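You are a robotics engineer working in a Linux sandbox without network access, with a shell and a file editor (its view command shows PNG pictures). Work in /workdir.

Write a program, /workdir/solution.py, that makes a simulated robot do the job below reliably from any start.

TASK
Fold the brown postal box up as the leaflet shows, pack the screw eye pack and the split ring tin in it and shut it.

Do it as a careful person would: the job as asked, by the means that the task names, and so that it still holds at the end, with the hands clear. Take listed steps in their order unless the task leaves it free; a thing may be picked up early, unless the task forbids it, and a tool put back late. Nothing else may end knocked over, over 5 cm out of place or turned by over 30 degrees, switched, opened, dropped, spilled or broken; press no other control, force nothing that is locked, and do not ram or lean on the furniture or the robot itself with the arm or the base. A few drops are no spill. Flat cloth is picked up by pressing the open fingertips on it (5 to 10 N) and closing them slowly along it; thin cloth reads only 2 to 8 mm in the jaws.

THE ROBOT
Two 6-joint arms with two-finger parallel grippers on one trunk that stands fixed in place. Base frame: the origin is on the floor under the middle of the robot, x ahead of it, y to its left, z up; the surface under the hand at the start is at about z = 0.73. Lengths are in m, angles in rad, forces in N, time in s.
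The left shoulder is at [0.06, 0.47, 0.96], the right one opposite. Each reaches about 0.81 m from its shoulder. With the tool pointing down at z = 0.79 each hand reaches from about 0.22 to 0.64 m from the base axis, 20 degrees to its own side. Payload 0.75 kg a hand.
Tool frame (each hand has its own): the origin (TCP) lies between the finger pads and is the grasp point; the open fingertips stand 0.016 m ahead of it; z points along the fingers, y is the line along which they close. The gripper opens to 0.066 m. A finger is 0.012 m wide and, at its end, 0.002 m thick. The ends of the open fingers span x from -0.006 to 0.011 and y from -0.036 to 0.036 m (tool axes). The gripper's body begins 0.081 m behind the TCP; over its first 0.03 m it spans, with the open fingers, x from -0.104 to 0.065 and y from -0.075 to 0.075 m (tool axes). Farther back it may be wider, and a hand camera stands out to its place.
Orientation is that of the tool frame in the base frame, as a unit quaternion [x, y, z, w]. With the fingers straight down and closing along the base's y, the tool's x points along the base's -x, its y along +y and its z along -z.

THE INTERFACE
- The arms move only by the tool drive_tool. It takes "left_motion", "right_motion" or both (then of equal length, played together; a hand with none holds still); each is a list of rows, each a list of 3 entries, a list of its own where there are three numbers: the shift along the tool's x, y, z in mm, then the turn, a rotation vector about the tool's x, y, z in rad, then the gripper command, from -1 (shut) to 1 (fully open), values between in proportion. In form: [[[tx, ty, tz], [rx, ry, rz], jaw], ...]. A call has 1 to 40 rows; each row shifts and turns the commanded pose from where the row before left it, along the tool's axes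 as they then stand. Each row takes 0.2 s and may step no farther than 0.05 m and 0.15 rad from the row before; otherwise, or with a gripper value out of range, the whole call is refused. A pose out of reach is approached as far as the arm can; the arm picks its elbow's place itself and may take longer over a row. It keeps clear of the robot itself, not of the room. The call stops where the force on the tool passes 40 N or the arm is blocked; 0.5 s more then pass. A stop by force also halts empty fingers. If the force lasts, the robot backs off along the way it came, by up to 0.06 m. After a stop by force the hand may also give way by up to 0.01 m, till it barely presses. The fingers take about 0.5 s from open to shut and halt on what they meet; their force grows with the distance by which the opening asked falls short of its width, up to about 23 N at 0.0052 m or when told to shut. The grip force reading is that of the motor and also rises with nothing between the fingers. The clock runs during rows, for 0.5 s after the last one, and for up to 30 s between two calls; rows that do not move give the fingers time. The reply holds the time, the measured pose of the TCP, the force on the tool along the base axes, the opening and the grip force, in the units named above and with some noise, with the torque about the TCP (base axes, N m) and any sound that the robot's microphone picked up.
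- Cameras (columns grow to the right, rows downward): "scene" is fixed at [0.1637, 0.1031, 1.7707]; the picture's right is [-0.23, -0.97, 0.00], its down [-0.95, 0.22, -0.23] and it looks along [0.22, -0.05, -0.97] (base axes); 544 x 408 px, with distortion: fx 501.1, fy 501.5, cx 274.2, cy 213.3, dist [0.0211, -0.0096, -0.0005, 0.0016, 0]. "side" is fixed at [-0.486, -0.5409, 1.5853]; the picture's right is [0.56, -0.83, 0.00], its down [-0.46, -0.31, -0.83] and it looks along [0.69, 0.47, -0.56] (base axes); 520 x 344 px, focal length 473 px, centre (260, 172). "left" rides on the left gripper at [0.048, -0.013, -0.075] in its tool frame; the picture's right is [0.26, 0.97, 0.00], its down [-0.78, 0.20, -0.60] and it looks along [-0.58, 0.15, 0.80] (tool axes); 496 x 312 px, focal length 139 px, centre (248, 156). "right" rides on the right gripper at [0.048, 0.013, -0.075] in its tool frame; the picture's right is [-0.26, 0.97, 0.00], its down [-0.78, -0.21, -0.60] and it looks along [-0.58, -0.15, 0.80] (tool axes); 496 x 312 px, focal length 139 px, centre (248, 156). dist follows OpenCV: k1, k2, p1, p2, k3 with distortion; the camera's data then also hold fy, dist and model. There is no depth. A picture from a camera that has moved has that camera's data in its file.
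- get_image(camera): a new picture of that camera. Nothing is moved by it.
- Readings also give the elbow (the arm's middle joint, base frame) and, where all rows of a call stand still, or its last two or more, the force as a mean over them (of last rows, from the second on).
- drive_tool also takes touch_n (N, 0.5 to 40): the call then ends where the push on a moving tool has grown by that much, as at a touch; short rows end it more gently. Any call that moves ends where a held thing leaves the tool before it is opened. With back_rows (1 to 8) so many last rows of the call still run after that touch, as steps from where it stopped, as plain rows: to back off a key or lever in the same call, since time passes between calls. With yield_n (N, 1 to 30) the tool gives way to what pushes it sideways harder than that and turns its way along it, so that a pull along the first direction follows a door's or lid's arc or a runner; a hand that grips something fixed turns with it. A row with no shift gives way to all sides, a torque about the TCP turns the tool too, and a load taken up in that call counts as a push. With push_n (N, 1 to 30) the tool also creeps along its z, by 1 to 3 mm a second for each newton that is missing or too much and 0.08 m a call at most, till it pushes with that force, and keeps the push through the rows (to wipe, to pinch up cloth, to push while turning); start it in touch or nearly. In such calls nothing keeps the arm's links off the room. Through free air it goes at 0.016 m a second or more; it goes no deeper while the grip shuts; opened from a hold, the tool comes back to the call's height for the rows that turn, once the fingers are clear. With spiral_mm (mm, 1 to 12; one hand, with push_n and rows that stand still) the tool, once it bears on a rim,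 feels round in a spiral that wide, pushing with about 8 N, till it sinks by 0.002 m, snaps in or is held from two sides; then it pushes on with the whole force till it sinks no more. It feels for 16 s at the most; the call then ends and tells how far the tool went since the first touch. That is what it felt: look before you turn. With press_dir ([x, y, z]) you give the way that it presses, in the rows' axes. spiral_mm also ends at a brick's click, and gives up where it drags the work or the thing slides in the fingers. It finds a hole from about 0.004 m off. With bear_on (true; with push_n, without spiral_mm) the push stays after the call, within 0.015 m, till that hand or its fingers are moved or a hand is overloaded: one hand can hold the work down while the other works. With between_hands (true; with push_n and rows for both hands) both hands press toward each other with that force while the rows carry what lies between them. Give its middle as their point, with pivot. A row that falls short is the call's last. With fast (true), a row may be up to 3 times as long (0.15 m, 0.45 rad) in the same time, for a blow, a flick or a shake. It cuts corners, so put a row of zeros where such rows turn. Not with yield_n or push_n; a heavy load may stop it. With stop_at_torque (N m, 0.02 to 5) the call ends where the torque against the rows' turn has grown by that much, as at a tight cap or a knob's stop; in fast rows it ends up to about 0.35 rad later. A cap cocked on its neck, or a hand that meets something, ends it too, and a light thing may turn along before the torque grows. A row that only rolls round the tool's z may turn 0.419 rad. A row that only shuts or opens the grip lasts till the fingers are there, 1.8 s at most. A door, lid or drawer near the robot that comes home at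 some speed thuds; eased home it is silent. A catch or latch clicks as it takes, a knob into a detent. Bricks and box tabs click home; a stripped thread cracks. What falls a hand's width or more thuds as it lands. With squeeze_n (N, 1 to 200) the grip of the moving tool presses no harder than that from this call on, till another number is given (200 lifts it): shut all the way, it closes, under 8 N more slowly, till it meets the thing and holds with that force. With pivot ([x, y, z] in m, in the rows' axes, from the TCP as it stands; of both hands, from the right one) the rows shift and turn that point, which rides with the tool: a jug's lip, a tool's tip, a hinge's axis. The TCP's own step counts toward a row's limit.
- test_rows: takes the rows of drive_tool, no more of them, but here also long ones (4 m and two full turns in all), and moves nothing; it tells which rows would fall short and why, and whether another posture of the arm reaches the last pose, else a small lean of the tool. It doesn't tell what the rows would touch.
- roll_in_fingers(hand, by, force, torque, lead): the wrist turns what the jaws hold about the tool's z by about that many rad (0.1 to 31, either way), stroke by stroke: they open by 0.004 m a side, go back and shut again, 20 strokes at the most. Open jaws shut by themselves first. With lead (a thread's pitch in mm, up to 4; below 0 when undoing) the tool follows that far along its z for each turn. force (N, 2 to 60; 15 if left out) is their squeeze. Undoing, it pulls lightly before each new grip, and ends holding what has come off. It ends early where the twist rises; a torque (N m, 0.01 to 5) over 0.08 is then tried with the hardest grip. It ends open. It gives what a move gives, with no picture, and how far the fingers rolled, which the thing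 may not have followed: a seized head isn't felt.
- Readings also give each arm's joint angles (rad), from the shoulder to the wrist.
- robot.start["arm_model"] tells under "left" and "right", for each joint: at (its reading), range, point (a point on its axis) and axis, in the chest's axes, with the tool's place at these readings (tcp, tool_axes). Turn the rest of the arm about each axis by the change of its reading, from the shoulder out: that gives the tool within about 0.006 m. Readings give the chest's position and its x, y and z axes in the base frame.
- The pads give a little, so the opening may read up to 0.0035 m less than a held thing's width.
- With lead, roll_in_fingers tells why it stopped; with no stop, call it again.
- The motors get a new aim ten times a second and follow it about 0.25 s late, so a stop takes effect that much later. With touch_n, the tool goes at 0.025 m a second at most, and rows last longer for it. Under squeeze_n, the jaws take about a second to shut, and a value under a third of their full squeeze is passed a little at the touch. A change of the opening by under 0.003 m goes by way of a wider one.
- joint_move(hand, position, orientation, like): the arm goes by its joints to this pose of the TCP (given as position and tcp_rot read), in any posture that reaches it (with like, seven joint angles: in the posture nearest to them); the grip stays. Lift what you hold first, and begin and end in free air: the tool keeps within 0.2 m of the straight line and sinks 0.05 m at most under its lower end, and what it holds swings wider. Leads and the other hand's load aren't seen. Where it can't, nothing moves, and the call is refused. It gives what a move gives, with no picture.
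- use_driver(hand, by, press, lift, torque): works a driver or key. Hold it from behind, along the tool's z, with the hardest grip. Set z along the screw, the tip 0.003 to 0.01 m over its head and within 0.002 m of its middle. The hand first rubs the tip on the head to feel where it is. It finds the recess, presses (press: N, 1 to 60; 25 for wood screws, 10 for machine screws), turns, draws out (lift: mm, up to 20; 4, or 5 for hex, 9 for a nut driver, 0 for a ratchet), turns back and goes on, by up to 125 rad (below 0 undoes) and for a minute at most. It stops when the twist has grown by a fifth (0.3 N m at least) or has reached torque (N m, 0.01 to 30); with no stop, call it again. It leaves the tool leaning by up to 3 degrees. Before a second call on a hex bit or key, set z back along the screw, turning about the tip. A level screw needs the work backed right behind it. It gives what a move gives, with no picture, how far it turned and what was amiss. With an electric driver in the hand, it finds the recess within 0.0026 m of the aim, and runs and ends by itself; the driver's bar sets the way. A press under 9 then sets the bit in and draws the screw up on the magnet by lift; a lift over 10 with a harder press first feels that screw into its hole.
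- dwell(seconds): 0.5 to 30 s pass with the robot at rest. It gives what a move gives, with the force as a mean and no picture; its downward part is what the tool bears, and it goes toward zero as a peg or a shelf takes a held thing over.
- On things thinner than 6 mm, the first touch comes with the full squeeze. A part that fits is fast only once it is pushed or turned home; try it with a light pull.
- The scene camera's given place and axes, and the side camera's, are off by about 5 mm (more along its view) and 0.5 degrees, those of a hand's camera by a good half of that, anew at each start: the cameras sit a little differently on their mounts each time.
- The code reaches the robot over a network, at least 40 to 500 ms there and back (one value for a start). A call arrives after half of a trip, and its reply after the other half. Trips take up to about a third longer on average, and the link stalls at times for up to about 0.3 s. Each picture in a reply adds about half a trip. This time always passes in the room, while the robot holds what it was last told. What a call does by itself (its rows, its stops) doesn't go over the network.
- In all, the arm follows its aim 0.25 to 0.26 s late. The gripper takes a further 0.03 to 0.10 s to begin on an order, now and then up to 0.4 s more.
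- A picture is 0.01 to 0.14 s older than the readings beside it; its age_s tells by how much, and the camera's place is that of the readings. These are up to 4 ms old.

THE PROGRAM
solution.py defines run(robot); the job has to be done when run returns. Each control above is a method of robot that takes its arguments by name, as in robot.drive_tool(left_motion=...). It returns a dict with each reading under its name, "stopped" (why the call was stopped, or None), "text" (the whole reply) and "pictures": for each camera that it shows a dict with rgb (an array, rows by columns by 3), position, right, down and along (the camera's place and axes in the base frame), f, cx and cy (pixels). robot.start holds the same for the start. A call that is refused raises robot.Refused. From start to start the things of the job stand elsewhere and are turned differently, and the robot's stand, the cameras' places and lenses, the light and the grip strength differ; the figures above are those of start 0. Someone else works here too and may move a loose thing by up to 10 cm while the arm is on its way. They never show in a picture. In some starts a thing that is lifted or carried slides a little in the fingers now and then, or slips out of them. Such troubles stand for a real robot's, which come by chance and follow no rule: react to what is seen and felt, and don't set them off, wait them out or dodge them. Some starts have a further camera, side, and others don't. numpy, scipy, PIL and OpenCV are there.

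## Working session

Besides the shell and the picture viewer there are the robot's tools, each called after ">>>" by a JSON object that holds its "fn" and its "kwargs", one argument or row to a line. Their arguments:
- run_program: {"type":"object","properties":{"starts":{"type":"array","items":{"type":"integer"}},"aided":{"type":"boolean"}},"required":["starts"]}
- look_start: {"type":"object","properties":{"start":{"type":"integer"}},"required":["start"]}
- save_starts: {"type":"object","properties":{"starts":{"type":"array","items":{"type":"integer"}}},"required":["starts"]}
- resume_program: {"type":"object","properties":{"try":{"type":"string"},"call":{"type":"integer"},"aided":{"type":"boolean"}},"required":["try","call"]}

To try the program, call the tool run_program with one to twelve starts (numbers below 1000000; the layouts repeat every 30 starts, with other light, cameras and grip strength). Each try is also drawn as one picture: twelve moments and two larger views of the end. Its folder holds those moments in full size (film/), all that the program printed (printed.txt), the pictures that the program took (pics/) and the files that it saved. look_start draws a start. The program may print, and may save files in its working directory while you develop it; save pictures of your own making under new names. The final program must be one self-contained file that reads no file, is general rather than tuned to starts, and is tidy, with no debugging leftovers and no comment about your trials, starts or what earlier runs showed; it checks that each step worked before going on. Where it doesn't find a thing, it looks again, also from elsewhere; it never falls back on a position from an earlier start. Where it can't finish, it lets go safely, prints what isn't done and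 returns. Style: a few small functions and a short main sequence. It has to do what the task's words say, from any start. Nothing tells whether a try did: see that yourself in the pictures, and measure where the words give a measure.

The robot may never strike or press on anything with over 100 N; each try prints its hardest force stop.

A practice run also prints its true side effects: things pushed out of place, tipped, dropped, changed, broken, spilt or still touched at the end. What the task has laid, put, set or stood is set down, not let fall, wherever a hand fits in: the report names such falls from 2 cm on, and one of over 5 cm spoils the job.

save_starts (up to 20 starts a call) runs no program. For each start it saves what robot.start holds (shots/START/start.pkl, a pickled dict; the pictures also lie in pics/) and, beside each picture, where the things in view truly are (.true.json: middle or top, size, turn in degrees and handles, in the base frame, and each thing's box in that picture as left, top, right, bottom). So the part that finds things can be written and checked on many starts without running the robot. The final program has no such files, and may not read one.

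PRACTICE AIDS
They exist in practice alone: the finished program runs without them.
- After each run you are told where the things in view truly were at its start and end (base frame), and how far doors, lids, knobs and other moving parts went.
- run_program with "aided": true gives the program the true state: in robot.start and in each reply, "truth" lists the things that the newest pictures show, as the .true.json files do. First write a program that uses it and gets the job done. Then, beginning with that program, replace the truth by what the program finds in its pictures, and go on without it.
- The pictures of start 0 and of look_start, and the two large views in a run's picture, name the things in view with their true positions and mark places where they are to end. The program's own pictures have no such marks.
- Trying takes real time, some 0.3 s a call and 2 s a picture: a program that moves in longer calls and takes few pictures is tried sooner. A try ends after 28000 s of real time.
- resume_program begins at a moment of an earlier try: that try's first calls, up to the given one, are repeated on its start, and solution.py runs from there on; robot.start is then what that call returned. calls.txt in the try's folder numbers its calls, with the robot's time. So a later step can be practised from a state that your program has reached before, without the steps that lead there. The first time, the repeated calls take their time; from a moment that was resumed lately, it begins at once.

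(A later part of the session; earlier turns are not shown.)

```bash
cd /workdir && cat src/g_roll.py src/j_job.py
```

```text
def up(angle):
    """The direction of a part of the front wall that is turned up this far from the table."""
    return polar(angle) @ [-Y, Z]


def roll_key(cell, wall, roll, radius, inward, down):
    """The inner finger on the inner wall, rolled this far, and the outer one behind the front wall."""
    foot, slope = PANELS["front wall"].hinge, wall + roll
    edge = foot + 59 * up(wall) + 6.5 * up(wall + min(roll, 85)) + 57.6 * up(slope)
    inner = edge - (57.6 - radius) * up(max(slope, 70)) - 2.5 * up(slope + 90)
    inner[2] = max(inner[2], 6)
    _, span, rise = inner - (foot + 43 * up(wall) - 2.5 * up(wall + 90))
    tilt = np.clip(np.degrees(np.arctan2(max(rise, 0), span)), 0, np.interp(slope, [30, 90], [44, 53]))
    width = min(np.hypot(span, max(rise, 0)) - 2, 60, max(1.3 * (inner[2] - 20), 0) if slope < 90 else 60)
    return cell.key(Stance(-up(90 - tilt), -Y, jaw_for(width), -1), inner, 30, inward * Y - down * Z)


# The front wall's angle, the inner wall's roll, the fingertip's distance from the inner wall's
# crease, and the push inward and downward.
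ROLL = [(86, 32, 37, 3, 2), (88, 44, 37, 3, 4), (88, 56, 37, 2, 5), (87, 68, 37, 1, 6), (86, 80, 37, 0, 6),
        (86, 92, 38, 0, 6), (86, 104, 39, 0, 6), (87, 116, 41, 1, 6), (88, 128, 43, 2, 6), (89, 140, 45, 3, 6),
        (89, 150, 48, 3, 5)]
FOOT = 15  # the height at which the double wall is pinched


def roll_keys(cell, wall, roll):
    rest = [point for point in ROLL if point[1] > roll + 5] or ROLL[-1:]
    return [roll_key(cell, *point) for point in [*np.linspace((wall, roll, 37, 0, 0), rest[0], 9), *rest[1:]]]


def slide_down(cell, arm):
    """Bring the fingertips down the inner wall to where they have the leverage to pinch it home."""
    for _ in range(6):
        excess = cell.tip(arm)[2] - FOOT
        if excess < 2:
            return
        cell.move({arm: [arm.aim._replace(p=arm.aim.p - min(excess, 4) * Z)] * 2})


def pinch_key(cell, width, jaw, tilt=0, down=-1):
    """The key with a finger on each side of the double wall, whose foot is this wide."""
    return cell.key(stance(0, np.tan(np.radians(tilt)), -Y, jaw), [0, width / 2 - 68, FOOT], 6, 2 * Y - down * Z)


def tabs_locked(cell):
    return cell.sounds.count("click") >= 2


def pinch_home(cell, arm):
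    """Pinch the double wall, and rock it till its tabs have slid over the base and into their slots."""
    cell.move({arm: [pinch_key(cell, width, jaw_for(width)) for width in (26, 18, 10)]
               + [pinch_key(cell, 14, -1)] * 3})
    for _ in range(12):
        if tabs_locked(cell):
            break
        down = 8 if arm.width < 10.5 else -1
        cell.move({arm: [pinch_key(cell, arm.width, -1, tilt, down) for tilt in (-6, -6, 0, 6, 6, 0)]})
    cell.move({arm: [pinch_key(cell, arm.width, jaw_for(arm.width + gap), down=0) for gap in (5, 5, 5, 14, 14)]})


# ---------------------------------------------------------------------------------- the steps

def get_ready(cell):
    for arm in cell.arms:
        cell.jump(arm, *rest_key(arm)[:2])
    calibrate(cell)


def bring(cell, x, y, turn, inset=0):
    """Slide the box to where both hands can work on it, at least `inset` from the table's near edge."""
    mirror = cell.state["mirror"]
    goal = np.array([max(x, cell.table_edge + inset), mirror * y, 90 + mirror * (turn - 90)], float)
    for drags in range(5):
        off = way_to(cell, goal)
        if np.linalg.norm(off[:2]) < 9 + drags and abs(off[2]) < 3.5 + drags / 2:
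            return
        drag(cell, goal)
        retire(cell)
        inspect(cell)
    raise Failed("the box does not slide into place")


def loosen(cell, arm, flap):
    """Flick a flat flap till it stands clear of the table."""
    flicks = 0
    while cell.state[flap.name] < 8:
        if flicks == 3:
            raise Failed(f"the {flap.name} does not come off the table")
        flick(cell, arm, flap)
        flicks += 1
        cell.state[flap.name] = 24
        cell.look(flap.name)


def fold_side(cell, flap, spot, peak):
    hold(cell, cell.back, stance(0, -0.6, level(150)), spot)
    loosen(cell, cell.front, flap)
    fold_over(cell, cell.front, flap, peak)
    cell.state.update({name: -30 for name, part in PANELS.items() if part.parent == flap.name})


def fold_ears(cell, end):
    """Fold both ears at the lid's end (1) or at the front (-1) inward."""
    arm, holder = (cell.back, cell.front)[::end]
    hold(cell, holder, stance(0, 0.6 * end, level(90 - 60 * end)), (0, -45 * end), 15)
    for side in (1, -1):
        fold_ear(cell, arm, side, end, -1, -48, 115)
        fold_ear(cell, arm, side, end, 1, 25, 152)
    if end < 0:
        for side in (1, -1):
            square_up(cell, arm, side)


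def roll_front(cell):
    """Raise the front wall, roll the inner wall over the ears and pinch the two together."""
    if tabs_locked(cell):
        return
    arm, state = cell.front, cell.state
    hold(cell, cell.back, stance(0, -1.05, level(120)), (0, 35), 24)
    loosen(cell, arm, Flap("front wall", 0, 123, 190, 0, -Y))
    keys = roll_keys(cell, state["front wall"], state["wall top"] + state["inner wall"])
    behind = [0, -19, 16]
    cell.move({arm: [shifted(cell, keys[0], behind + 70 * Z), shifted(cell, keys[0], behind, 20)]})
    cell.move({arm: keys + keys[-1:]})
    slide_down(cell, arm)
    pinch_home(cell, arm)


def lock_tabs(cell):
    """Press the double wall down till both its tabs have clicked into the base."""
    for shift in (0, 40, -40):
        press_ridge(cell, cell.front, 24, shift=shift)
        if tabs_locked(cell):
            return
        lift_off(cell, cell.front)
    raise Failed("the tabs have not clicked home")


def fold_on_lid(cell, flap, holding, spot, peak):
    hold(cell, cell.front, holding, spot)
    loosen(cell, cell.back, flap)
    fold_over(cell, cell.back, flap, peak, narrowest=-0.2)


def lift_and_lower(cell, keys, lowest):
    """Take the lid up through these keys, let its creases yield and ease it back down."""
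    arm, down = cell.back, [shifted(cell, key, 0 * Z, 30) for key in keys[:lowest:-2]]
    cell.move({arm: [shifted(cell, keys[0], [0, 40, 60]), shifted(cell, keys[0], 25 * Y, 20),
                     keys[0]._replace(step=5), *keys, *keys[-1:] * 10]})
    cell.move({arm: down + [shifted(cell, down[-1], 30 * Y, 20)]})


def raise_lid(cell):
    """Stand the back wall up with the lid nearly straight, so that the wings clear the ears."""
    arm, slope = cell.back, cell.state["back wall"] + cell.state["lid"]
    if slope < 12:
        lift_and_lower(cell, [lift_key(cell, turn) for turn in np.linspace(0, 75, 14)], 0)
    if slope < 60:
        lift_and_lower(cell, [lid_key(cell, wall, min(10 + wall / 2, 24), 85 + wall / 18, min(wall / 10, 2))
                              for wall in np.linspace(0, 90, 19)], 5)
    keys = [lid_key(cell, wall, 35, 16, wall / 15, lean=1.3) for wall in np.linspace(35, 90, 10)]
    cell.move({arm: [shifted(cell, keys[0], [0, 45, 25]), *keys, *[lid_key(cell, 90, 35, 16, 6, 1)] * 2,
                     cradle_key(cell, 54, gap=-6)._replace(step=8), cradle_key(cell, 54)]})
    check_reached(arm, "the back wall does not go up")


def shut(cell):
    """Close the lid while the other hand bends the flap in behind the front wall."""
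    front, back = cell.front, cell.back
    press_ridge(cell, front, 20, 1)
    raise_lid(cell)
    before = flap_key(cell, 54, 60)
    cell.move({front: [shifted(cell, key, shift, step) for key, shift, step in (
        (front.aim, [0, 0, 0], None), (front.aim, [0, -30, 10], 10), (front.aim, [0, -50, 50], 20),
        (before, [0, -30, 20], 20), (before, [0, -5, 10], 20))]})
    cell.move({front: [flap_key(cell, 54, flap, force) for flap, force in np.linspace((60, 0), (114, 3), 8)]})
    lids = np.linspace(54, 74, 8)
    cell.move({front: [flap_key(cell, lid, 114) for lid in lids], back: [cradle_key(cell, lid) for lid in lids]})
    check_reached(back, "the flap does not go in behind the front wall")
    cell.move({front: [shifted(cell, front.aim, [0, -15, 3], 5), shifted(cell, front.aim, [0, -50, 40], 20)]})
    cell.move({back: [cradle_key(cell, lid, 4) for lid in (77, 81, 85, 88, 90, 90)]})
    cell.move({back: [cradle_key(cell, 90, 10)] * 3})
    cell.wait(5)
    cell.move({back: [shifted(cell, back.aim, shift, step) for shift, step in (
        ([0, 0, 0], None), ([0, 8, 8], 2), ([0, 60, 100], 15))]})


DOUBLE_WALL = {"front wall": 90, "wall top": 85, "inner wall": 95}

# A step: what it is for, where the box must lie for it, what is done, the angles that the creases
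# which it folds are to have afterward, and by how much they may fall short.
Step = namedtuple("Step", "name place act creases slack", defaults=[20])
STEPS = [
    Step("find the flat box", None, get_ready, {}),
    Step("make room beside the pack", None, lambda cell: clear_away(cell, PACK), {}),
    Step("make room beside the tin", None, lambda cell: clear_away(cell, TIN), {}),
    Step("fold up the far side", (375, 50, 180), lambda cell: fold_side(
        cell, Flap("far side", 0, 59, 126, 0.6, -X), (45, 25), 156), {"far side": 90}),
    Step("fold up the near side", (418, 0, 174, 178), lambda cell: fold_side(
        cell, Flap("near side", 0, 59, 126, 0.4, -X), (-45, 25), 152), {"near side": 90}),
    Step("fold in the back ears", (385, 20, 180), lambda cell: fold_ears(cell, 1),
         {"near back ear": 87, "far back ear": 87}),
    Step("fold in the front ears", (385, 20, 180), lambda cell: fold_ears(cell, -1),
         {"near front ear": 87, "far front ear": 87}),
    Step("roll the front wall over", (385, 20, 180), roll_front, DOUBLE_WALL),
    Step("lock the front wall's tabs", None, lock_tabs, {}),
    Step("fold up the near wing", (408, 120, 180, 174), lambda cell: fold_on_lid(
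        cell, Flap("near wing", 205, 51.4, 110, -0.7, X), stance(-0.3, 0.7, X), (-30, 188), 158),
        {"near wing": 96}),
    Step("fold up the far wing", (385, 110, 180), lambda cell: fold_on_lid(
        cell, Flap("far wing", 205, 51.4, 110, -0.5, X), stance(-0.4, 0.5, level(75)), (22, 195), 158),
        {"far wing": 96}),
    Step("fold up the flap", (385, 110, 180), lambda cell: fold_on_lid(
        cell, Flap("flap", -15, 51, 175, 0.3, Y), stance(-0.9, 0.5, level(165)), (10, 178), 105),
        {"flap": 62}),
    Step("pack the screw eye pack", (360, 0, 180), lambda cell: pack(cell, PACK), {}),
    Step("pack the split ring tin", None, lambda cell: pack(cell, TIN), {}),
    Step("shut the lid", None, shut, {"back wall": 89, "lid": 91, "flap": 88}, 9)]
TRIES = 4


def attempt(cell, step):
    """Try a step once, clear the hands and check the creases; returns what went wrong, if anything."""
    trouble = None
    try:
        if step.place:
            bring(cell, *step.place)
        step.act(cell)
    except (Failed, cell.robot.Refused) as failure:
        trouble = str(failure)
    retire(cell)
    cell.state.update(step.creases)
    inspect(cell, *(name for name in step.creases if not (name in DOUBLE_WALL and tabs_locked(cell))))
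    short = [f"the {name} stands at {cell.state[name]:.0f} degrees"
             for name, angle in step.creases.items() if cell.state[name] < angle - step.slack]
    return trouble or ", ".join(short) or None


def complete(cell, step):
    for _ in range(TRIES):
        trouble = attempt(cell, step)
        if trouble is None:
            return
        print(f"Trying to {step.name}: {trouble}.")
    raise Failed(trouble)


def run(robot):
    cell = Cell(robot)
    for done, step in enumerate(STEPS):
        try:
            complete(cell, step)
        except (Failed, robot.Refused) as failure:
            print(f"Giving up, as {failure}. Not done: {'; '.join(left.name for left in STEPS[done:])}.")
            return
    print("The box is folded up, packed and shut.")
```

```bash
cd /workdir; cat tmp/pic.py; sed -n 225,300p runs/072_start125/calls.txt | cut -c1-200
```

```text
# montage of logged pictures by call number, with the believed outline: pic.py RUN calls...
import sys,pickle; sys.path.insert(0,'/workdir/dev')
from sol import *
from PIL import Image,ImageDraw
L={e['call']:e for e in pickle.load(open(f'runs/{sys.argv[1]}/log.pkl','rb'))}
ims=[]
for a in sys.argv[2:]:
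    e=L[int(a)];cam=e['args']['camera'];im=Image.fromarray(np.uint8(e['r']['pictures'][cam]['rgb']));ImageDraw.Draw(im).text((2,2),f'{a} {cam}',fill='yellow');ims.append(im)
cols=min(3,len(ims));M=Image.new('RGB',(544*cols,408*((len(ims)+cols-1)//cols)))
for k,i in enumerate(ims): M.paste(i,(k%cols*544,k//cols*408))
M.save('tmp/m.png')
225 463.7 s joint_move
226 466.5 s drive_tool
227 467.3 s joint_move
228 467.4 s get_image
229 467.7 s get_image
230 467.9 s get_image
231 476.7 s drive_tool
232 479.9 s drive_tool
233 482.6 s drive_tool
234 484.0 s drive_tool
235 486.0 s drive_tool
236 488.8 s drive_tool
237 490.2 s drive_tool
238 492.9 s drive_tool
239 493.0 s get_image
240 493.2 s get_image
241 496.7 s drive_tool
242 503.1 s drive_tool
243 504.6 s drive_tool
244 506.4 s drive_tool
245 508.6 s drive_tool
246 509.4 s drive_tool
247 511.4 s drive_tool
248 513.5 s drive_tool
249 515.5 s drive_tool
250 517.3 s drive_tool
251 519.2 s drive_tool
252 521.0 s drive_tool
253 522.8 s drive_tool
254 524.7 s drive_tool
255 526.5 s drive_tool
256 528.3 s drive_tool
257 530.1 s drive_tool
258 532.5 s drive_tool
259 534.3 s drive_tool
260 536.7 s drive_tool
261 538.9 s drive_tool
262 541.8 s drive_tool
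263 546.8 s drive_tool
264 547.7 s joint_move
265 550.4 s drive_tool
266 551.3 s joint_move
267 551.4 s get_image
268 551.6 s get_image
269 551.8 s get_image
270 560.4 s drive_tool
271 563.2 s drive_tool
272 566.8 s drive_tool
273 567.9 s drive_tool
274 569.9 s drive_tool
275 571.9 s drive_tool
276 573.8 s drive_tool
277 575.6 s drive_tool
278 577.4 s drive_tool
279 579.2 s drive_tool
280 581.0 s drive_tool
281 582.9 s drive_tool
282 584.7 s drive_tool
283 586.5 s drive_tool
284 588.4 s drive_tool
285 590.2 s drive_tool
286 592.0 s drive_tool
287 594.4 s drive_tool
288 596.4 s drive_tool
289 599.2 s drive_tool
290 604.3 s drive_tool
291 605.1 s joint_move
292 607.5 s drive_tool
293 608.4 s joint_move
294 608.5 s get_image
295 608.7 s get_image
296 608.9 s get_image
297 618.0 s drive_tool
298 620.6 s drive_tool
299 624.4 s drive_tool
300 626.5 s drive_tool
```

```bash
cd /workdir && cat src/a_model.py src/c_motion.py src/f_fold.py
```

```text
"""Fold a postal box from its flat blank, pack two things in it and shut it.

Lengths are in mm. The box frame lies on the table under the middle of the box's base: X points
toward the robot, Y toward the lid, Z up. It is mirrored where the lid lies to the left, so that
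the same moves serve with the hands' parts exchanged.
"""
import re
from collections import namedtuple
from contextlib import suppress

import cv2
import numpy as np
from scipy.ndimage import map_coordinates
from scipy.optimize import least_squares
from scipy.spatial.transform import Rotation

X, Y, Z = np.eye(3)
TABLE = 730.0


class Failed(Exception):
    """A step of the job could not be done."""


def unit(v):
    return np.asarray(v, float) / np.linalg.norm(v)


def rot(v):
    return cv2.Rodrigues(np.asarray(v, float))[0]


def rotvec(R):
    return Rotation.from_matrix(R).as_rotvec()


def axes(along, across):
    """Tool axes with z along one direction and y as near as may be to the other."""
    z = unit(along)
    y = unit(across - z * np.dot(across, z))
    return np.column_stack([np.cross(y, z), y, z])


def polar(degrees):
    return np.array([np.cos(np.radians(degrees)), np.sin(np.radians(degrees))])


# ---------------------------------------------------------------------------------- the arms

SIDE = {"left": 1, "right": -1}
UPPER_ARM, FOREARM, HAND = np.array([60.0, 0, 300]), 300.0, 199.7
FLANGE = np.array([[0, 0, 1.0], [0, 1, 0], [-1, 0, 0]])
LIMITS = np.array([[-3.05, -1.81, 0.04, -3.05, -1.83, -3.05], [3.05, 1.22, 3.1, 3.05, 2.19, 3.05]])
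SOFTNESS = np.array([13, 3.4, 3.4, 12, 16, 40]) * 1e-6  # rad per N mm
TIP = np.array([3.0, 0, 16])


def shoulder(side):
    return np.array([60.0, 470 * side, 960])


def chain(side, q):
    """The tool's place and axes, and a point and the direction of each joint's axis."""
    waist = rot(-side * q[0] * Z)
    upper = waist @ rot(q[1] * Y)
    fore = upper @ rot((q[2] - np.pi / 2) * Y)
    rolled = fore @ rot(-side * q[3] * X)
    R = rolled @ rot(q[4] * Y) @ rot(-side * q[5] * X) @ FLANGE
    elbow = shoulder(side) + upper @ UPPER_ARM
    wrist = elbow + FOREARM * fore[:, 0]
    points = [shoulder(side)] * 2 + [elbow] + [wrist] * 3
    turns = [-side * Z, waist[:, 1], waist[:, 1], -side * fore[:, 0], rolled[:, 1], -side * R[:, 2]]
    return wrist + HAND * R[:, 2], R, np.array(points), np.array(turns)


def forward(side, q):
    return chain(side, q)[:2]


def inverse(side, p, R):
    """The joint angles that give this pose, with the elbow up and the wrist bent down."""
    w = p - HAND * R[:, 2] - shoulder(side)
    upper, crank = np.linalg.norm(UPPER_ARM), np.arctan2(UPPER_ARM[0], UPPER_ARM[2])
    cosine = (w @ w - upper ** 2 - FOREARM ** 2) / (2 * upper * FOREARM)
    if abs(cosine) > 1:
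        raise Failed(f"a hand cannot reach {p.round()}")
    heading, bend = np.arctan2(w[1], w[0]), np.arccos(cosine)
    lift = np.arctan2(np.hypot(w[0], w[1]), w[2]) - crank
    lift -= np.arctan2(FOREARM * np.sin(bend), upper + FOREARM * cosine)
    M = (rot(heading * Z) @ rot((lift + bend + crank - np.pi / 2) * Y)).T @ R @ FLANGE.T
    q = np.array([-side * heading, lift, bend + crank, -side * np.arctan2(M[1, 0], -M[2, 0]),
                  np.arccos(np.clip(M[0, 0], -1, 1)), -side * np.arctan2(M[0, 1], M[0, 2])])
    if (q < LIMITS[0]).any() or (q > LIMITS[1]).any():
        raise Failed(f"a hand cannot take its pose at {p.round()}")
    return q


def friction_band(side, q):
    """How far each joint rests from its command after turning up and after turning down."""
    _, R, points, _ = chain(side, q)
    out = unit((points[3] - points[0]) * [1, 1, 0])
    load = (points[3] + points[2] / 2 - 1.5 * points[0] + 80 * R[:, 2]) @ out / 1000
    return (np.array([-5, 21 * load - 4.4, -1, -1, 0, -2]) / 1000,
            np.array([5, 60 * load, 12.5, 1, 6, 2]) / 1000)


def give(side, q, force):
    """How far each joint yields when the tool exerts this force."""
    p, _, points, turns = chain(side, q)
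    return SOFTNESS * (np.cross(turns, p - points) @ force)


# ----------------------------------------------------------------------------------- the box

CARD = 3.0
Panel = namedtuple("Panel", "parent hinge out rim normals")


def panel(parent, hinge, out, corners):
    """A piece of card that points `out` from a crease `hinge` away from the base's middle."""
    corners = np.array(corners, float)
    rim, normals = [], []
    for a, b in zip(corners, np.roll(corners, -1, 0)):
        count = max(2, int(np.linalg.norm(b - a) / 5))
        normal = unit([b[1] - a[1], a[0] - b[0], 0])
        normal *= np.sign(normal[:2] @ (a - corners.mean(0)))
        rim += [[*point, 0] for point in np.linspace(a, b, count + 1)[:-1]]
        normals += [normal] * count
    return Panel(parent, hinge * out + CARD / 2 * Z, out, np.array(rim), np.array(normals))


def strip(y0, half0, y1, half1):
    return [(half0, y0), (half1, y1), (-half1, y1), (-half0, y0)]


def blank():
    """The panels of the flat blank, each after the one that it hangs on."""
    side = np.array([(96.5, -63), (155.4, -63), (155.4, 63), (96.5, 63)])
    ear = np.array([(99, 63), (153.5, 63), (153.5, 103.2), (143.4, 123.2), (99, 123.2)])
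    wing = np.array([(91.5, 132.8), (106.1, 136.1), (119.5, 147.9), (132, 166.1), (142.9, 187.8),
                     (142.9, 222), (91.5, 242.5)])
    panels = {
        "base": panel(None, 0, X, strip(-66.5, 96.5, 66.5, 96.5)),
        "front wall": panel("base", 66.5, -Y, strip(-66.5, 96.5, -125.5, 96.5)),
        "wall top": panel("front wall", 125.5, -Y, strip(-125.5, 93.7, -132, 93.7)),
        "inner wall": panel("wall top", 132, -Y, strip(-132, 93.7, -189.6, 90.8)),
        "back wall": panel("base", 66.5, Y, strip(66.5, 96.5, 126, 96.5)),
        "lid": panel("back wall", 126, Y, strip(126, 91.5, 248.5, 91.5)),
        "flap": panel("lid", 248.5, Y, strip(248.5, 87.3, 299.4, 75.4))}
    for name, s in (("near", 1), ("far", -1)):
        panels[f"{name} side"] = panel("base", 96.5, s * X, side * [s, 1])
        panels[f"{name} front ear"] = panel(f"{name} side", 63, -Y, ear * [s, -1])
        panels[f"{name} back ear"] = panel(f"{name} side", 63, Y, ear * [s, 1])
        panels[f"{name} wing"] = panel("lid", 91.5, s * X, wing * [s, 1])
    return panels


PANELS = blank()


def box_frame(state):
    """Axes and origin of the box frame."""
    x, y, turn = state["place"]
    return rot(np.radians(turn) * Z) * [state["mirror"], 1, 1], np.array([x, y, TABLE])


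def panel_poses(state):
    """For each panel, the rotation and shift that take it from the flat blank to where it is."""
    poses = {"base": box_frame(state)}
    for name, part in PANELS.items():
        if part.parent:
            R, t = poses[part.parent]
            fold = rot(np.radians(state[name]) * np.array([part.out[1], -part.out[0], 0]))
            poses[name] = R @ fold, t + R @ (part.hinge - fold @ part.hinge)
    return poses


# ------------------------------------------------------------------------------------ moving
# A Key is where a tool is meant to be, with its jaw command and the force that it is to exert.
# It is reached along a straight line in steps of `step` mm a row, or by the joints if that is None.
# A Stance is a way to hold the tool in the box frame; `finger` picks the fingertip that is steered
# (0 for the point between them).

Key = namedtuple("Key", "p R jaw force step")
Stance = namedtuple("Stance", "along across jaw finger")
STROKE = 66.0
SEEN = 110  # edge points that must agree for the box to count as found
LOOKOUTS = [(290, 350, 930), (380, 230, 960), (400, 500, 920)]


class Stopped(Failed):
    """A move was cut short."""


def jaw_for(width):
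    return min(2 * width / STROKE - 1, 1)


class Arm:
    def __init__(self, name, state):
        self.name, self.side, self.state = name, SIDE[name], state
        self.joints = self.width = self.told = self.aim = None

    def read(self, reply):
        self.joints = np.delete(reply[f"{self.name}_joint angles"], 2)
        self.width = 1000 * reply[f"{self.name}_grip_width"]

    def offsets(self):
        return self.state[self.name][:6]

    def pose(self):
        return forward(self.side, self.joints + self.offsets())

    def neutral_command(self):
        """The commanded pose under which the arm rests where it is, pressing on nothing."""
        return forward(self.side, self.joints - np.mean(friction_band(self.side, self.joints), 0))

    def restart(self, told, jaw):
        """Go on from where the arm is, which was commanded to the pose `told`."""
        self.told, self.aim = told, Key(*self.pose(), jaw, np.zeros(3), None)

    def waypoints(self, keys):
        """A key for each row on the way through these keys."""
        rows = []
        for last, key in zip([self.aim] + keys, keys):
            turn, (start, goal) = rotvec(last.R.T @ key.R), (inverse(self.side, *k[:2]) for k in (last, key))
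            needs = [1, np.linalg.norm(key.p - last.p) / (key.step or 40), np.linalg.norm(turn) / 0.12,
                     np.linalg.norm(key.force - last.force) / 5, abs(key.jaw - last.jaw) * 1.5,
                     0 if key.step else abs(goal - start).max() / 0.16]
            for t in np.linspace(0, 1, int(np.ceil(max(needs))) + 1)[1:]:
                straight = last.p + t * (key.p - last.p), last.R @ rot(t * turn)
                pose = straight if key.step else forward(self.side, start + t * (goal - start))
                rows.append(Key(*pose, last.jaw + t * (key.jaw - last.jaw),
                                last.force + t * (key.force - last.force), key.step))
        return rows

    def commands(self, waypoints):
        """The poses to command, allowing for the readings' errors, joint friction and softness."""
        lag = self.joints - inverse(self.side, *self.told)
        last, poses = inverse(self.side, *self.aim[:2]), []
        for key in waypoints:
            q = inverse(self.side, key.p, key.R)
            yielded, (rising, falling) = give(self.side, q, key.force), friction_band(self.side, q)
            moving = abs(q - last) > 8e-4
            urge, last = np.where(moving, q - last, yielded), np.where(moving, q, last)
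            lag = np.where(urge > 8e-4, rising, np.where(urge < -8e-4, falling, np.clip(lag, rising, falling)))
            poses.append((*forward(self.side, q - self.offsets() - lag + yielded), key.jaw))
        return poses


def relative_rows(start, poses, splits):
    """drive_tool rows from the pose `start` through these poses, each step cut into equal parts."""
    rows = []
    for (p0, R0, *_), (p1, R1, jaw), parts in zip([start] + poses, poses, splits):
        turn = rotvec(R0.T @ R1) / parts
        rows += [[((R0 @ rot(i * turn)).T @ (p1 - p0) / parts).tolist(), turn.tolist(), float(np.clip(jaw, -1, 1))]
                 for i in range(parts)]
    return rows


def parts_needed(start, poses):
    return [int(max(np.linalg.norm(p1 - p0) / 48, np.linalg.norm(rotvec(R0.T @ R1)) / 0.145)) + 1
            for (p0, R0, *_), (p1, R1, _) in zip([start] + poses, poses)]


class Cell:
    """The robot with what is known of its arms, its cameras and the box."""

    def __init__(self, robot):
        self.robot, self.state = robot, new_state()
        self.arms = [Arm(name, self.state) for name in SIDE]
        self.sounds, self.table_edge = "", 0
        self.read(robot.start)
        for arm in self.arms:
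            arm.restart(arm.neutral_command(), 1)
        self.gains = {name: white_balance(make_view(name, picture, self.joints_of(name)))
                      for name, picture in robot.start["pictures"].items() if name in self.state}

    @property
    def front(self):
        """The arm on the side of the box's front wall."""
        return self.arms[self.state["mirror"] < 0]

    @property
    def back(self):
        """The arm on the side of the lid."""
        return self.arms[self.state["mirror"] > 0]

    def read(self, reply):
        self.sounds += reply.get("heard") or ""
        for arm in self.arms:
            arm.read(reply)

    def jump(self, arm, p, R):
        """Move by the robot's own joint move, after which the commanded pose is known exactly."""
        like = inverse(arm.side, p, R)
        self.read(self.robot.joint_move(
            hand=arm.name, position=(p / 1000).tolist(), like=np.insert(like, 2, 0).tolist(),
            orientation=Rotation.from_matrix(R).as_quat().tolist()))
        arm.restart((p, R), arm.aim.jaw)

    def move(self, plans, **options):
        """Take each arm through its keys; the arms move together."""
        tracks = {arm: arm.waypoints(keys) for arm, keys in plans.items()}
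        done, length = 0, max(map(len, tracks.values()))
        while done < length:
            done += self.drive({arm: (track + track[-1:] * length)[done:length] for arm, track in tracks.items()},
                               options)

    def drive(self, tracks, options):
        """Send as many waypoints as one call takes; returns how many were passed."""
        poses = {arm: arm.commands(track) for arm, track in tracks.items()}
        splits = np.max([parts_needed(arm.told, track) for arm, track in poses.items()], 0)
        count = np.searchsorted(np.cumsum(splits), 40, "right")
        reply = self.robot.drive_tool(**options, **{
            f"{arm.name}_motion": relative_rows(arm.told, track, splits[:count]) for arm, track in poses.items()})
        self.read(reply)
        if reply["stopped"]:
            self.take_stop(reply["stopped"], tracks)
            row = re.search(r"row (\d+)", reply["stopped"])
            count = max(1, np.searchsorted(np.cumsum(splits), int(row[1]) if row else 40))
        for arm, track in tracks.items():
            arm.aim = track[count - 1]
            if not reply["stopped"]:
                arm.told = poses[arm][count - 1][:2]
        return count

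    def take_stop(self, reason, moving):
        """A stop slackens both arms. One for losing touch with a held thing is no reason to give up."""
        pressing = {arm: [arm.aim] for arm in self.arms if arm not in moving and arm.aim.force.any()}
        for arm in self.arms:
            arm.restart(arm.neutral_command(), min(arm.aim.jaw, jaw_for(arm.width)))
        if "held thing" not in reason:
            raise Stopped(reason)
        if pressing:
            self.move(pressing)

    def wait(self, seconds):
        self.read(self.robot.dwell(seconds=seconds))

    def finger_offset(self, finger, width):
        return TIP + self.state["mirror"] * finger * (width / 2 + 1) * Y

    def key(self, stance, tip, step=None, force=(0, 0, 0)):
        """The key that puts the stance's fingertip at this point of the box frame."""
        frame, origin = box_frame(self.state)
        R = axes(frame @ stance.along, self.state["mirror"] * frame @ stance.across)
        offset = self.finger_offset(stance.finger, STROKE * (stance.jaw + 1) / 2)
        return Key(origin + frame @ tip - R @ offset, R, stance.jaw, frame @ force, step)

    def tip(self, arm, finger=0):
        """Where a fingertip is in the box frame."""
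        (frame, origin), (p, R) = box_frame(self.state), arm.pose()
        return (p + R @ self.finger_offset(finger, arm.width) - origin) @ frame

    def joints_of(self, name):
        return next((arm.joints for arm in self.arms if arm.name == name), None)

    def view(self, name):
        picture = self.robot.get_image(camera=name)["pictures"][name]
        return make_view(name, picture, self.joints_of(name), self.gains[name])

    def views(self):
        """New pictures of the scene camera and of the hands that are not pressing on the card."""
        return [self.view("scene")] + [self.view(arm.name) for arm in self.arms if not arm.aim.force.any()]

    def look(self, *creases):
        """Find the box and the angles of these creases in new pictures, which are returned."""
        views = self.views()
        if observe(views, self.state, creases) < SEEN:
            search_round(views, self.state)
            if observe(views, self.state, creases) < SEEN:
                raise Failed("the box is not in sight")
        return views


def free_key(p, R, jaw=1, step=None):
    return Key(np.array(p, float), R, jaw, np.zeros(3), step)


def rest_key(arm):
    return free_key([315, 320 * arm.side, 930], axes([0.22, -0.35 * arm.side, -1], Y))


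def shifted(cell, key, shift, step=None):
    """A key moved in the box frame, and exerting no force."""
    return key._replace(p=key.p + box_frame(cell.state)[0] @ shift, step=step, force=np.zeros(3))


def check_reached(arm, otherwise):
    if np.linalg.norm(arm.pose()[0] - arm.aim.p) > 15:
        raise Failed(otherwise)


def lift_off(cell, arm):
    """Take the force off, ease the fingers off what is between them and raise the hand straight up."""
    free, rise = shifted(cell, arm.aim, 0 * Z), TABLE + 140 - arm.aim.p[2]
    if arm.width > 3:
        free = free._replace(jaw=jaw_for(arm.width + 8))
    if rise > 15:
        cell.move({arm: [free, shifted(cell, free, 12 * Z, 6), shifted(cell, free, rise * Z, 30)]})


def retire(cell):
    """Move the hands out of the way; one that holds the card down is the last to let go."""
    for arm in sorted(cell.arms, key=lambda arm: np.linalg.norm(arm.aim.force)):
        lift_off(cell, arm)
    for arm in (cell.back, cell.front):
        if np.linalg.norm(arm.aim.p - rest_key(arm).p) > 15:
            cell.move({arm: [rest_key(arm)]})
            cell.jump(arm, *arm.told)


def look_from(cell, lookout):
    """Take the hands, and so their cameras, to this point and to its mirror image."""
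    cell.move({arm: [free_key(np.multiply(lookout, [1, arm.side, 1]), axes(-Z, Y))] for arm in cell.arms})


def inspect(cell, *creases):
    """Find the box and these creases with the hands at rest or, failing that, from the lookouts."""
    for lookout in LOOKOUTS:
        with suppress(Failed):
            return cell.look(*creases)
        look_from(cell, lookout)
    return cell.look(*creases)


# ------------------------------------------------------------------------------------ folding

# A flat flap: where along its crease it is taken, how far out its edge lies, the crease's length,
# the tool's lean along the crease and the direction of the tool's y.
Flap = namedtuple("Flap", "name shift length crease lean across")
TILT = 8  # degrees by which the fingertips point under a flap
STIFFNESS = 1.5  # N mm of bending moment for each mm of crease
SPRING_BACK = 50  # degrees


def stance(lean_x, lean_y, across, jaw=-1, finger=0):
    return Stance(np.array([lean_x, lean_y, -1.0]), across, jaw, finger)


def hold(cell, arm, stance, spot, force=22):
    """Press the card on the table with the shut fingers."""
    spot = np.array([*spot, CARD + 3])
    cell.move({arm: [cell.key(stance, spot + 110 * Z), cell.key(stance, spot + 15 * Z, 25),
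                     cell.key(stance, spot, 4), cell.key(stance, spot, 4, -force * Z)]})


def outward(flap, degrees):
    """The direction in which a flap points from its crease when folded by this much."""
    return polar(degrees) @ [PANELS[flap.name].out, Z]


def crease_point(flap):
    part = PANELS[flap.name]
    return part.hinge + flap.shift * abs(np.cross(part.out, Z))


def astride(flap):
    """Open fingers across a flap, the outer one lower."""
    out = PANELS[flap.name].out
    turn = rot(np.radians(-TILT) * np.cross(out, Z))
    return Stance(turn @ (flap.lean * abs(np.cross(out, Z)) - Z), turn @ flap.across, 1, np.sign(out @ flap.across))


def land(cell, arm, stance, tip):
    cell.move({arm: [cell.key(stance, tip + 80 * Z), cell.key(stance, tip + 9 * Z, 25), cell.key(stance, tip, 2)]})


def flick(cell, arm, flap):
    """Raise a flat flap by a fingertip's friction on its edge, which leaves it a little bent.

    A first small lift, eased off again, leaves a gap under the edge that gives the fingertip a better purchase.
    """
    stance, press, out = astride(flap), 8 + 300 / flap.length, outward(flap, 0)

    def edge(angle):
        return crease_point(flap) + (flap.length + 1.5) * outward(flap, angle) + 1.5 * Z

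    def engage():
        cell.move({arm: [cell.key(stance, edge(0), 2, -down * Z - share * press * out)
                         for down, share in ((4, 0), (4, 0.4), (4, 0.7), (4, 1), (8, 1), (8, 1), (4, 1))]})
        cell.move({arm: [cell.key(stance, edge(0) + rise * Z, 20, -press * out) for rise in (0, 1.5, 4, 8)]})

    land(cell, arm, stance, edge(0) + 6 * out)
    engage()
    easing = (10, 0, 1), (8, 0, 0.7), (6, 0, 0.45), (4, 0, 0.2), (3, 0, 0), (3, 6, 0), (0, 6, 0)
    cell.move({arm: [cell.key(stance, edge(0) + rise * Z + gap * out, 20, -share * press * out)
                     for rise, gap, share in easing]})
    engage()
    cell.move({arm: [cell.key(stance, edge(a), 50, -press * outward(flap, a)) for a in (12, 24, 40, 56, 72)]
               + [cell.key(stance, edge(66), 20), cell.key(stance, edge(66) + 40 * Z, 20)]})


def bend_to(cell, arm, key_at, angle_of, angles, approach=()):
    """Push a flap through these angles, and keep it at the last one till the crease has yielded."""
    cell.move({arm: [*approach, *map(key_at, angles)]})
    asked = peak = angles[-1]
    for _ in range(4):
        asked += np.clip(peak - angle_of(), -4, 8)
        cell.move({arm: [key_at(asked)] * 7})


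def fold_over(cell, arm, flap, peak, depth=13, narrowest=1):
    """Fold a slightly raised flap beyond upright, so that it springs back to about upright."""
    stance, start = astride(flap), cell.state[flap.name]
    radius = flap.length - depth

    def tip_at(angle):
        face = max(angle, 90 - TILT)
        tip = crease_point(flap) + flap.length * outward(flap, angle) - depth * outward(flap, face)
        return np.maximum(tip - 2.5 * outward(flap, face + 90), [-np.inf, -np.inf, 5])

    def key_at(angle):
        bending = STIFFNESS * flap.crease / radius * np.clip((angle - start) / SPRING_BACK, 0, 1)
        grip = 6 * np.clip((70 - angle) / 40, 0, 1)
        return cell.key(stance._replace(jaw=np.interp(angle, [50, 120], [1, narrowest])), tip_at(angle), 50,
                        bending * outward(flap, angle + 90) - grip * outward(flap, angle))

    def angle_of():
        tip = cell.tip(arm, stance.finger) - crease_point(flap)
        return np.degrees(np.arctan2(tip[2], tip @ outward(flap, 0)) + 2.5 / radius)

    land(cell, arm, stance, tip_at(start) + 7 * outward(flap, 0))
    bend_to(cell, arm, key_at, angle_of, [start] * 2 + list(np.linspace(start, peak, 16)))
    back = [key_at(a)._replace(force=np.zeros(3)) for a in np.linspace(peak, 65, 6)]
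    cell.move({arm: back + [back[-1]._replace(p=back[-1].p + 50 * Z, step=25)]})


def fold_ear(cell, arm, side, end, finger, start, peak):
    """Swing an ear of a standing side inward with the outer (-1) or, farther, the inner (1) finger."""
    crease, radius = np.array([96.5 * side, 63 * end, 18]), 45

    def pointing(angle):
        return polar(angle) @ [end * Y, -side * X]

    def key_at(angle, rise=0, force=1.8):
        push, inset = pointing(angle + 90), radius * polar(angle)[1]
        width = min(inset + np.interp(angle, [100, peak], [21, 7]), STROKE) if finger > 0 else 50
        tip = crease + radius * pointing(angle) - (2.5 + 4 * abs(push[1])) * push + rise * Z
        return cell.key(stance(0, -0.45 * end, -end * X, jaw_for(width), finger * side * end), tip, 30,
                        force * np.clip(angle / 90, 0, 1) * push)

    def angle_of():
        tip = cell.tip(arm, finger * side * end) - crease
        return 90 + np.degrees(np.arctan2(tip @ pointing(180), tip @ pointing(90)) + 5.5 / radius)

    landing = [shifted(cell, key_at(start, rise), 9 * side * X, step) for rise, step in ((65, None), (0, 30))]
    bend_to(cell, arm, key_at, angle_of, np.linspace(start, peak, 15), landing)
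    cell.move({arm: [key_at(a, force=0) for a in np.linspace(peak, peak / 2 - 10, 6)] + [key_at(peak / 2 - 10, 65, 0)]})


def square_up(cell, arm, side):
    """Push a standing side inward, so that its crease's friction keeps it upright."""
    touch = cell.key(stance(0, 0.3, -Y), [101 * side, -35, 48], 5, -3.5 * side * X)
    cell.move({arm: [shifted(cell, touch, [25 * side, 0, 45]), shifted(cell, touch, 25 * side * X, 20),
                     shifted(cell, touch, 0 * X, 6), *[touch] * 5,
                     shifted(cell, touch, 17 * side * X, 8), shifted(cell, touch, [17 * side, 0, 45], 20)]})
```

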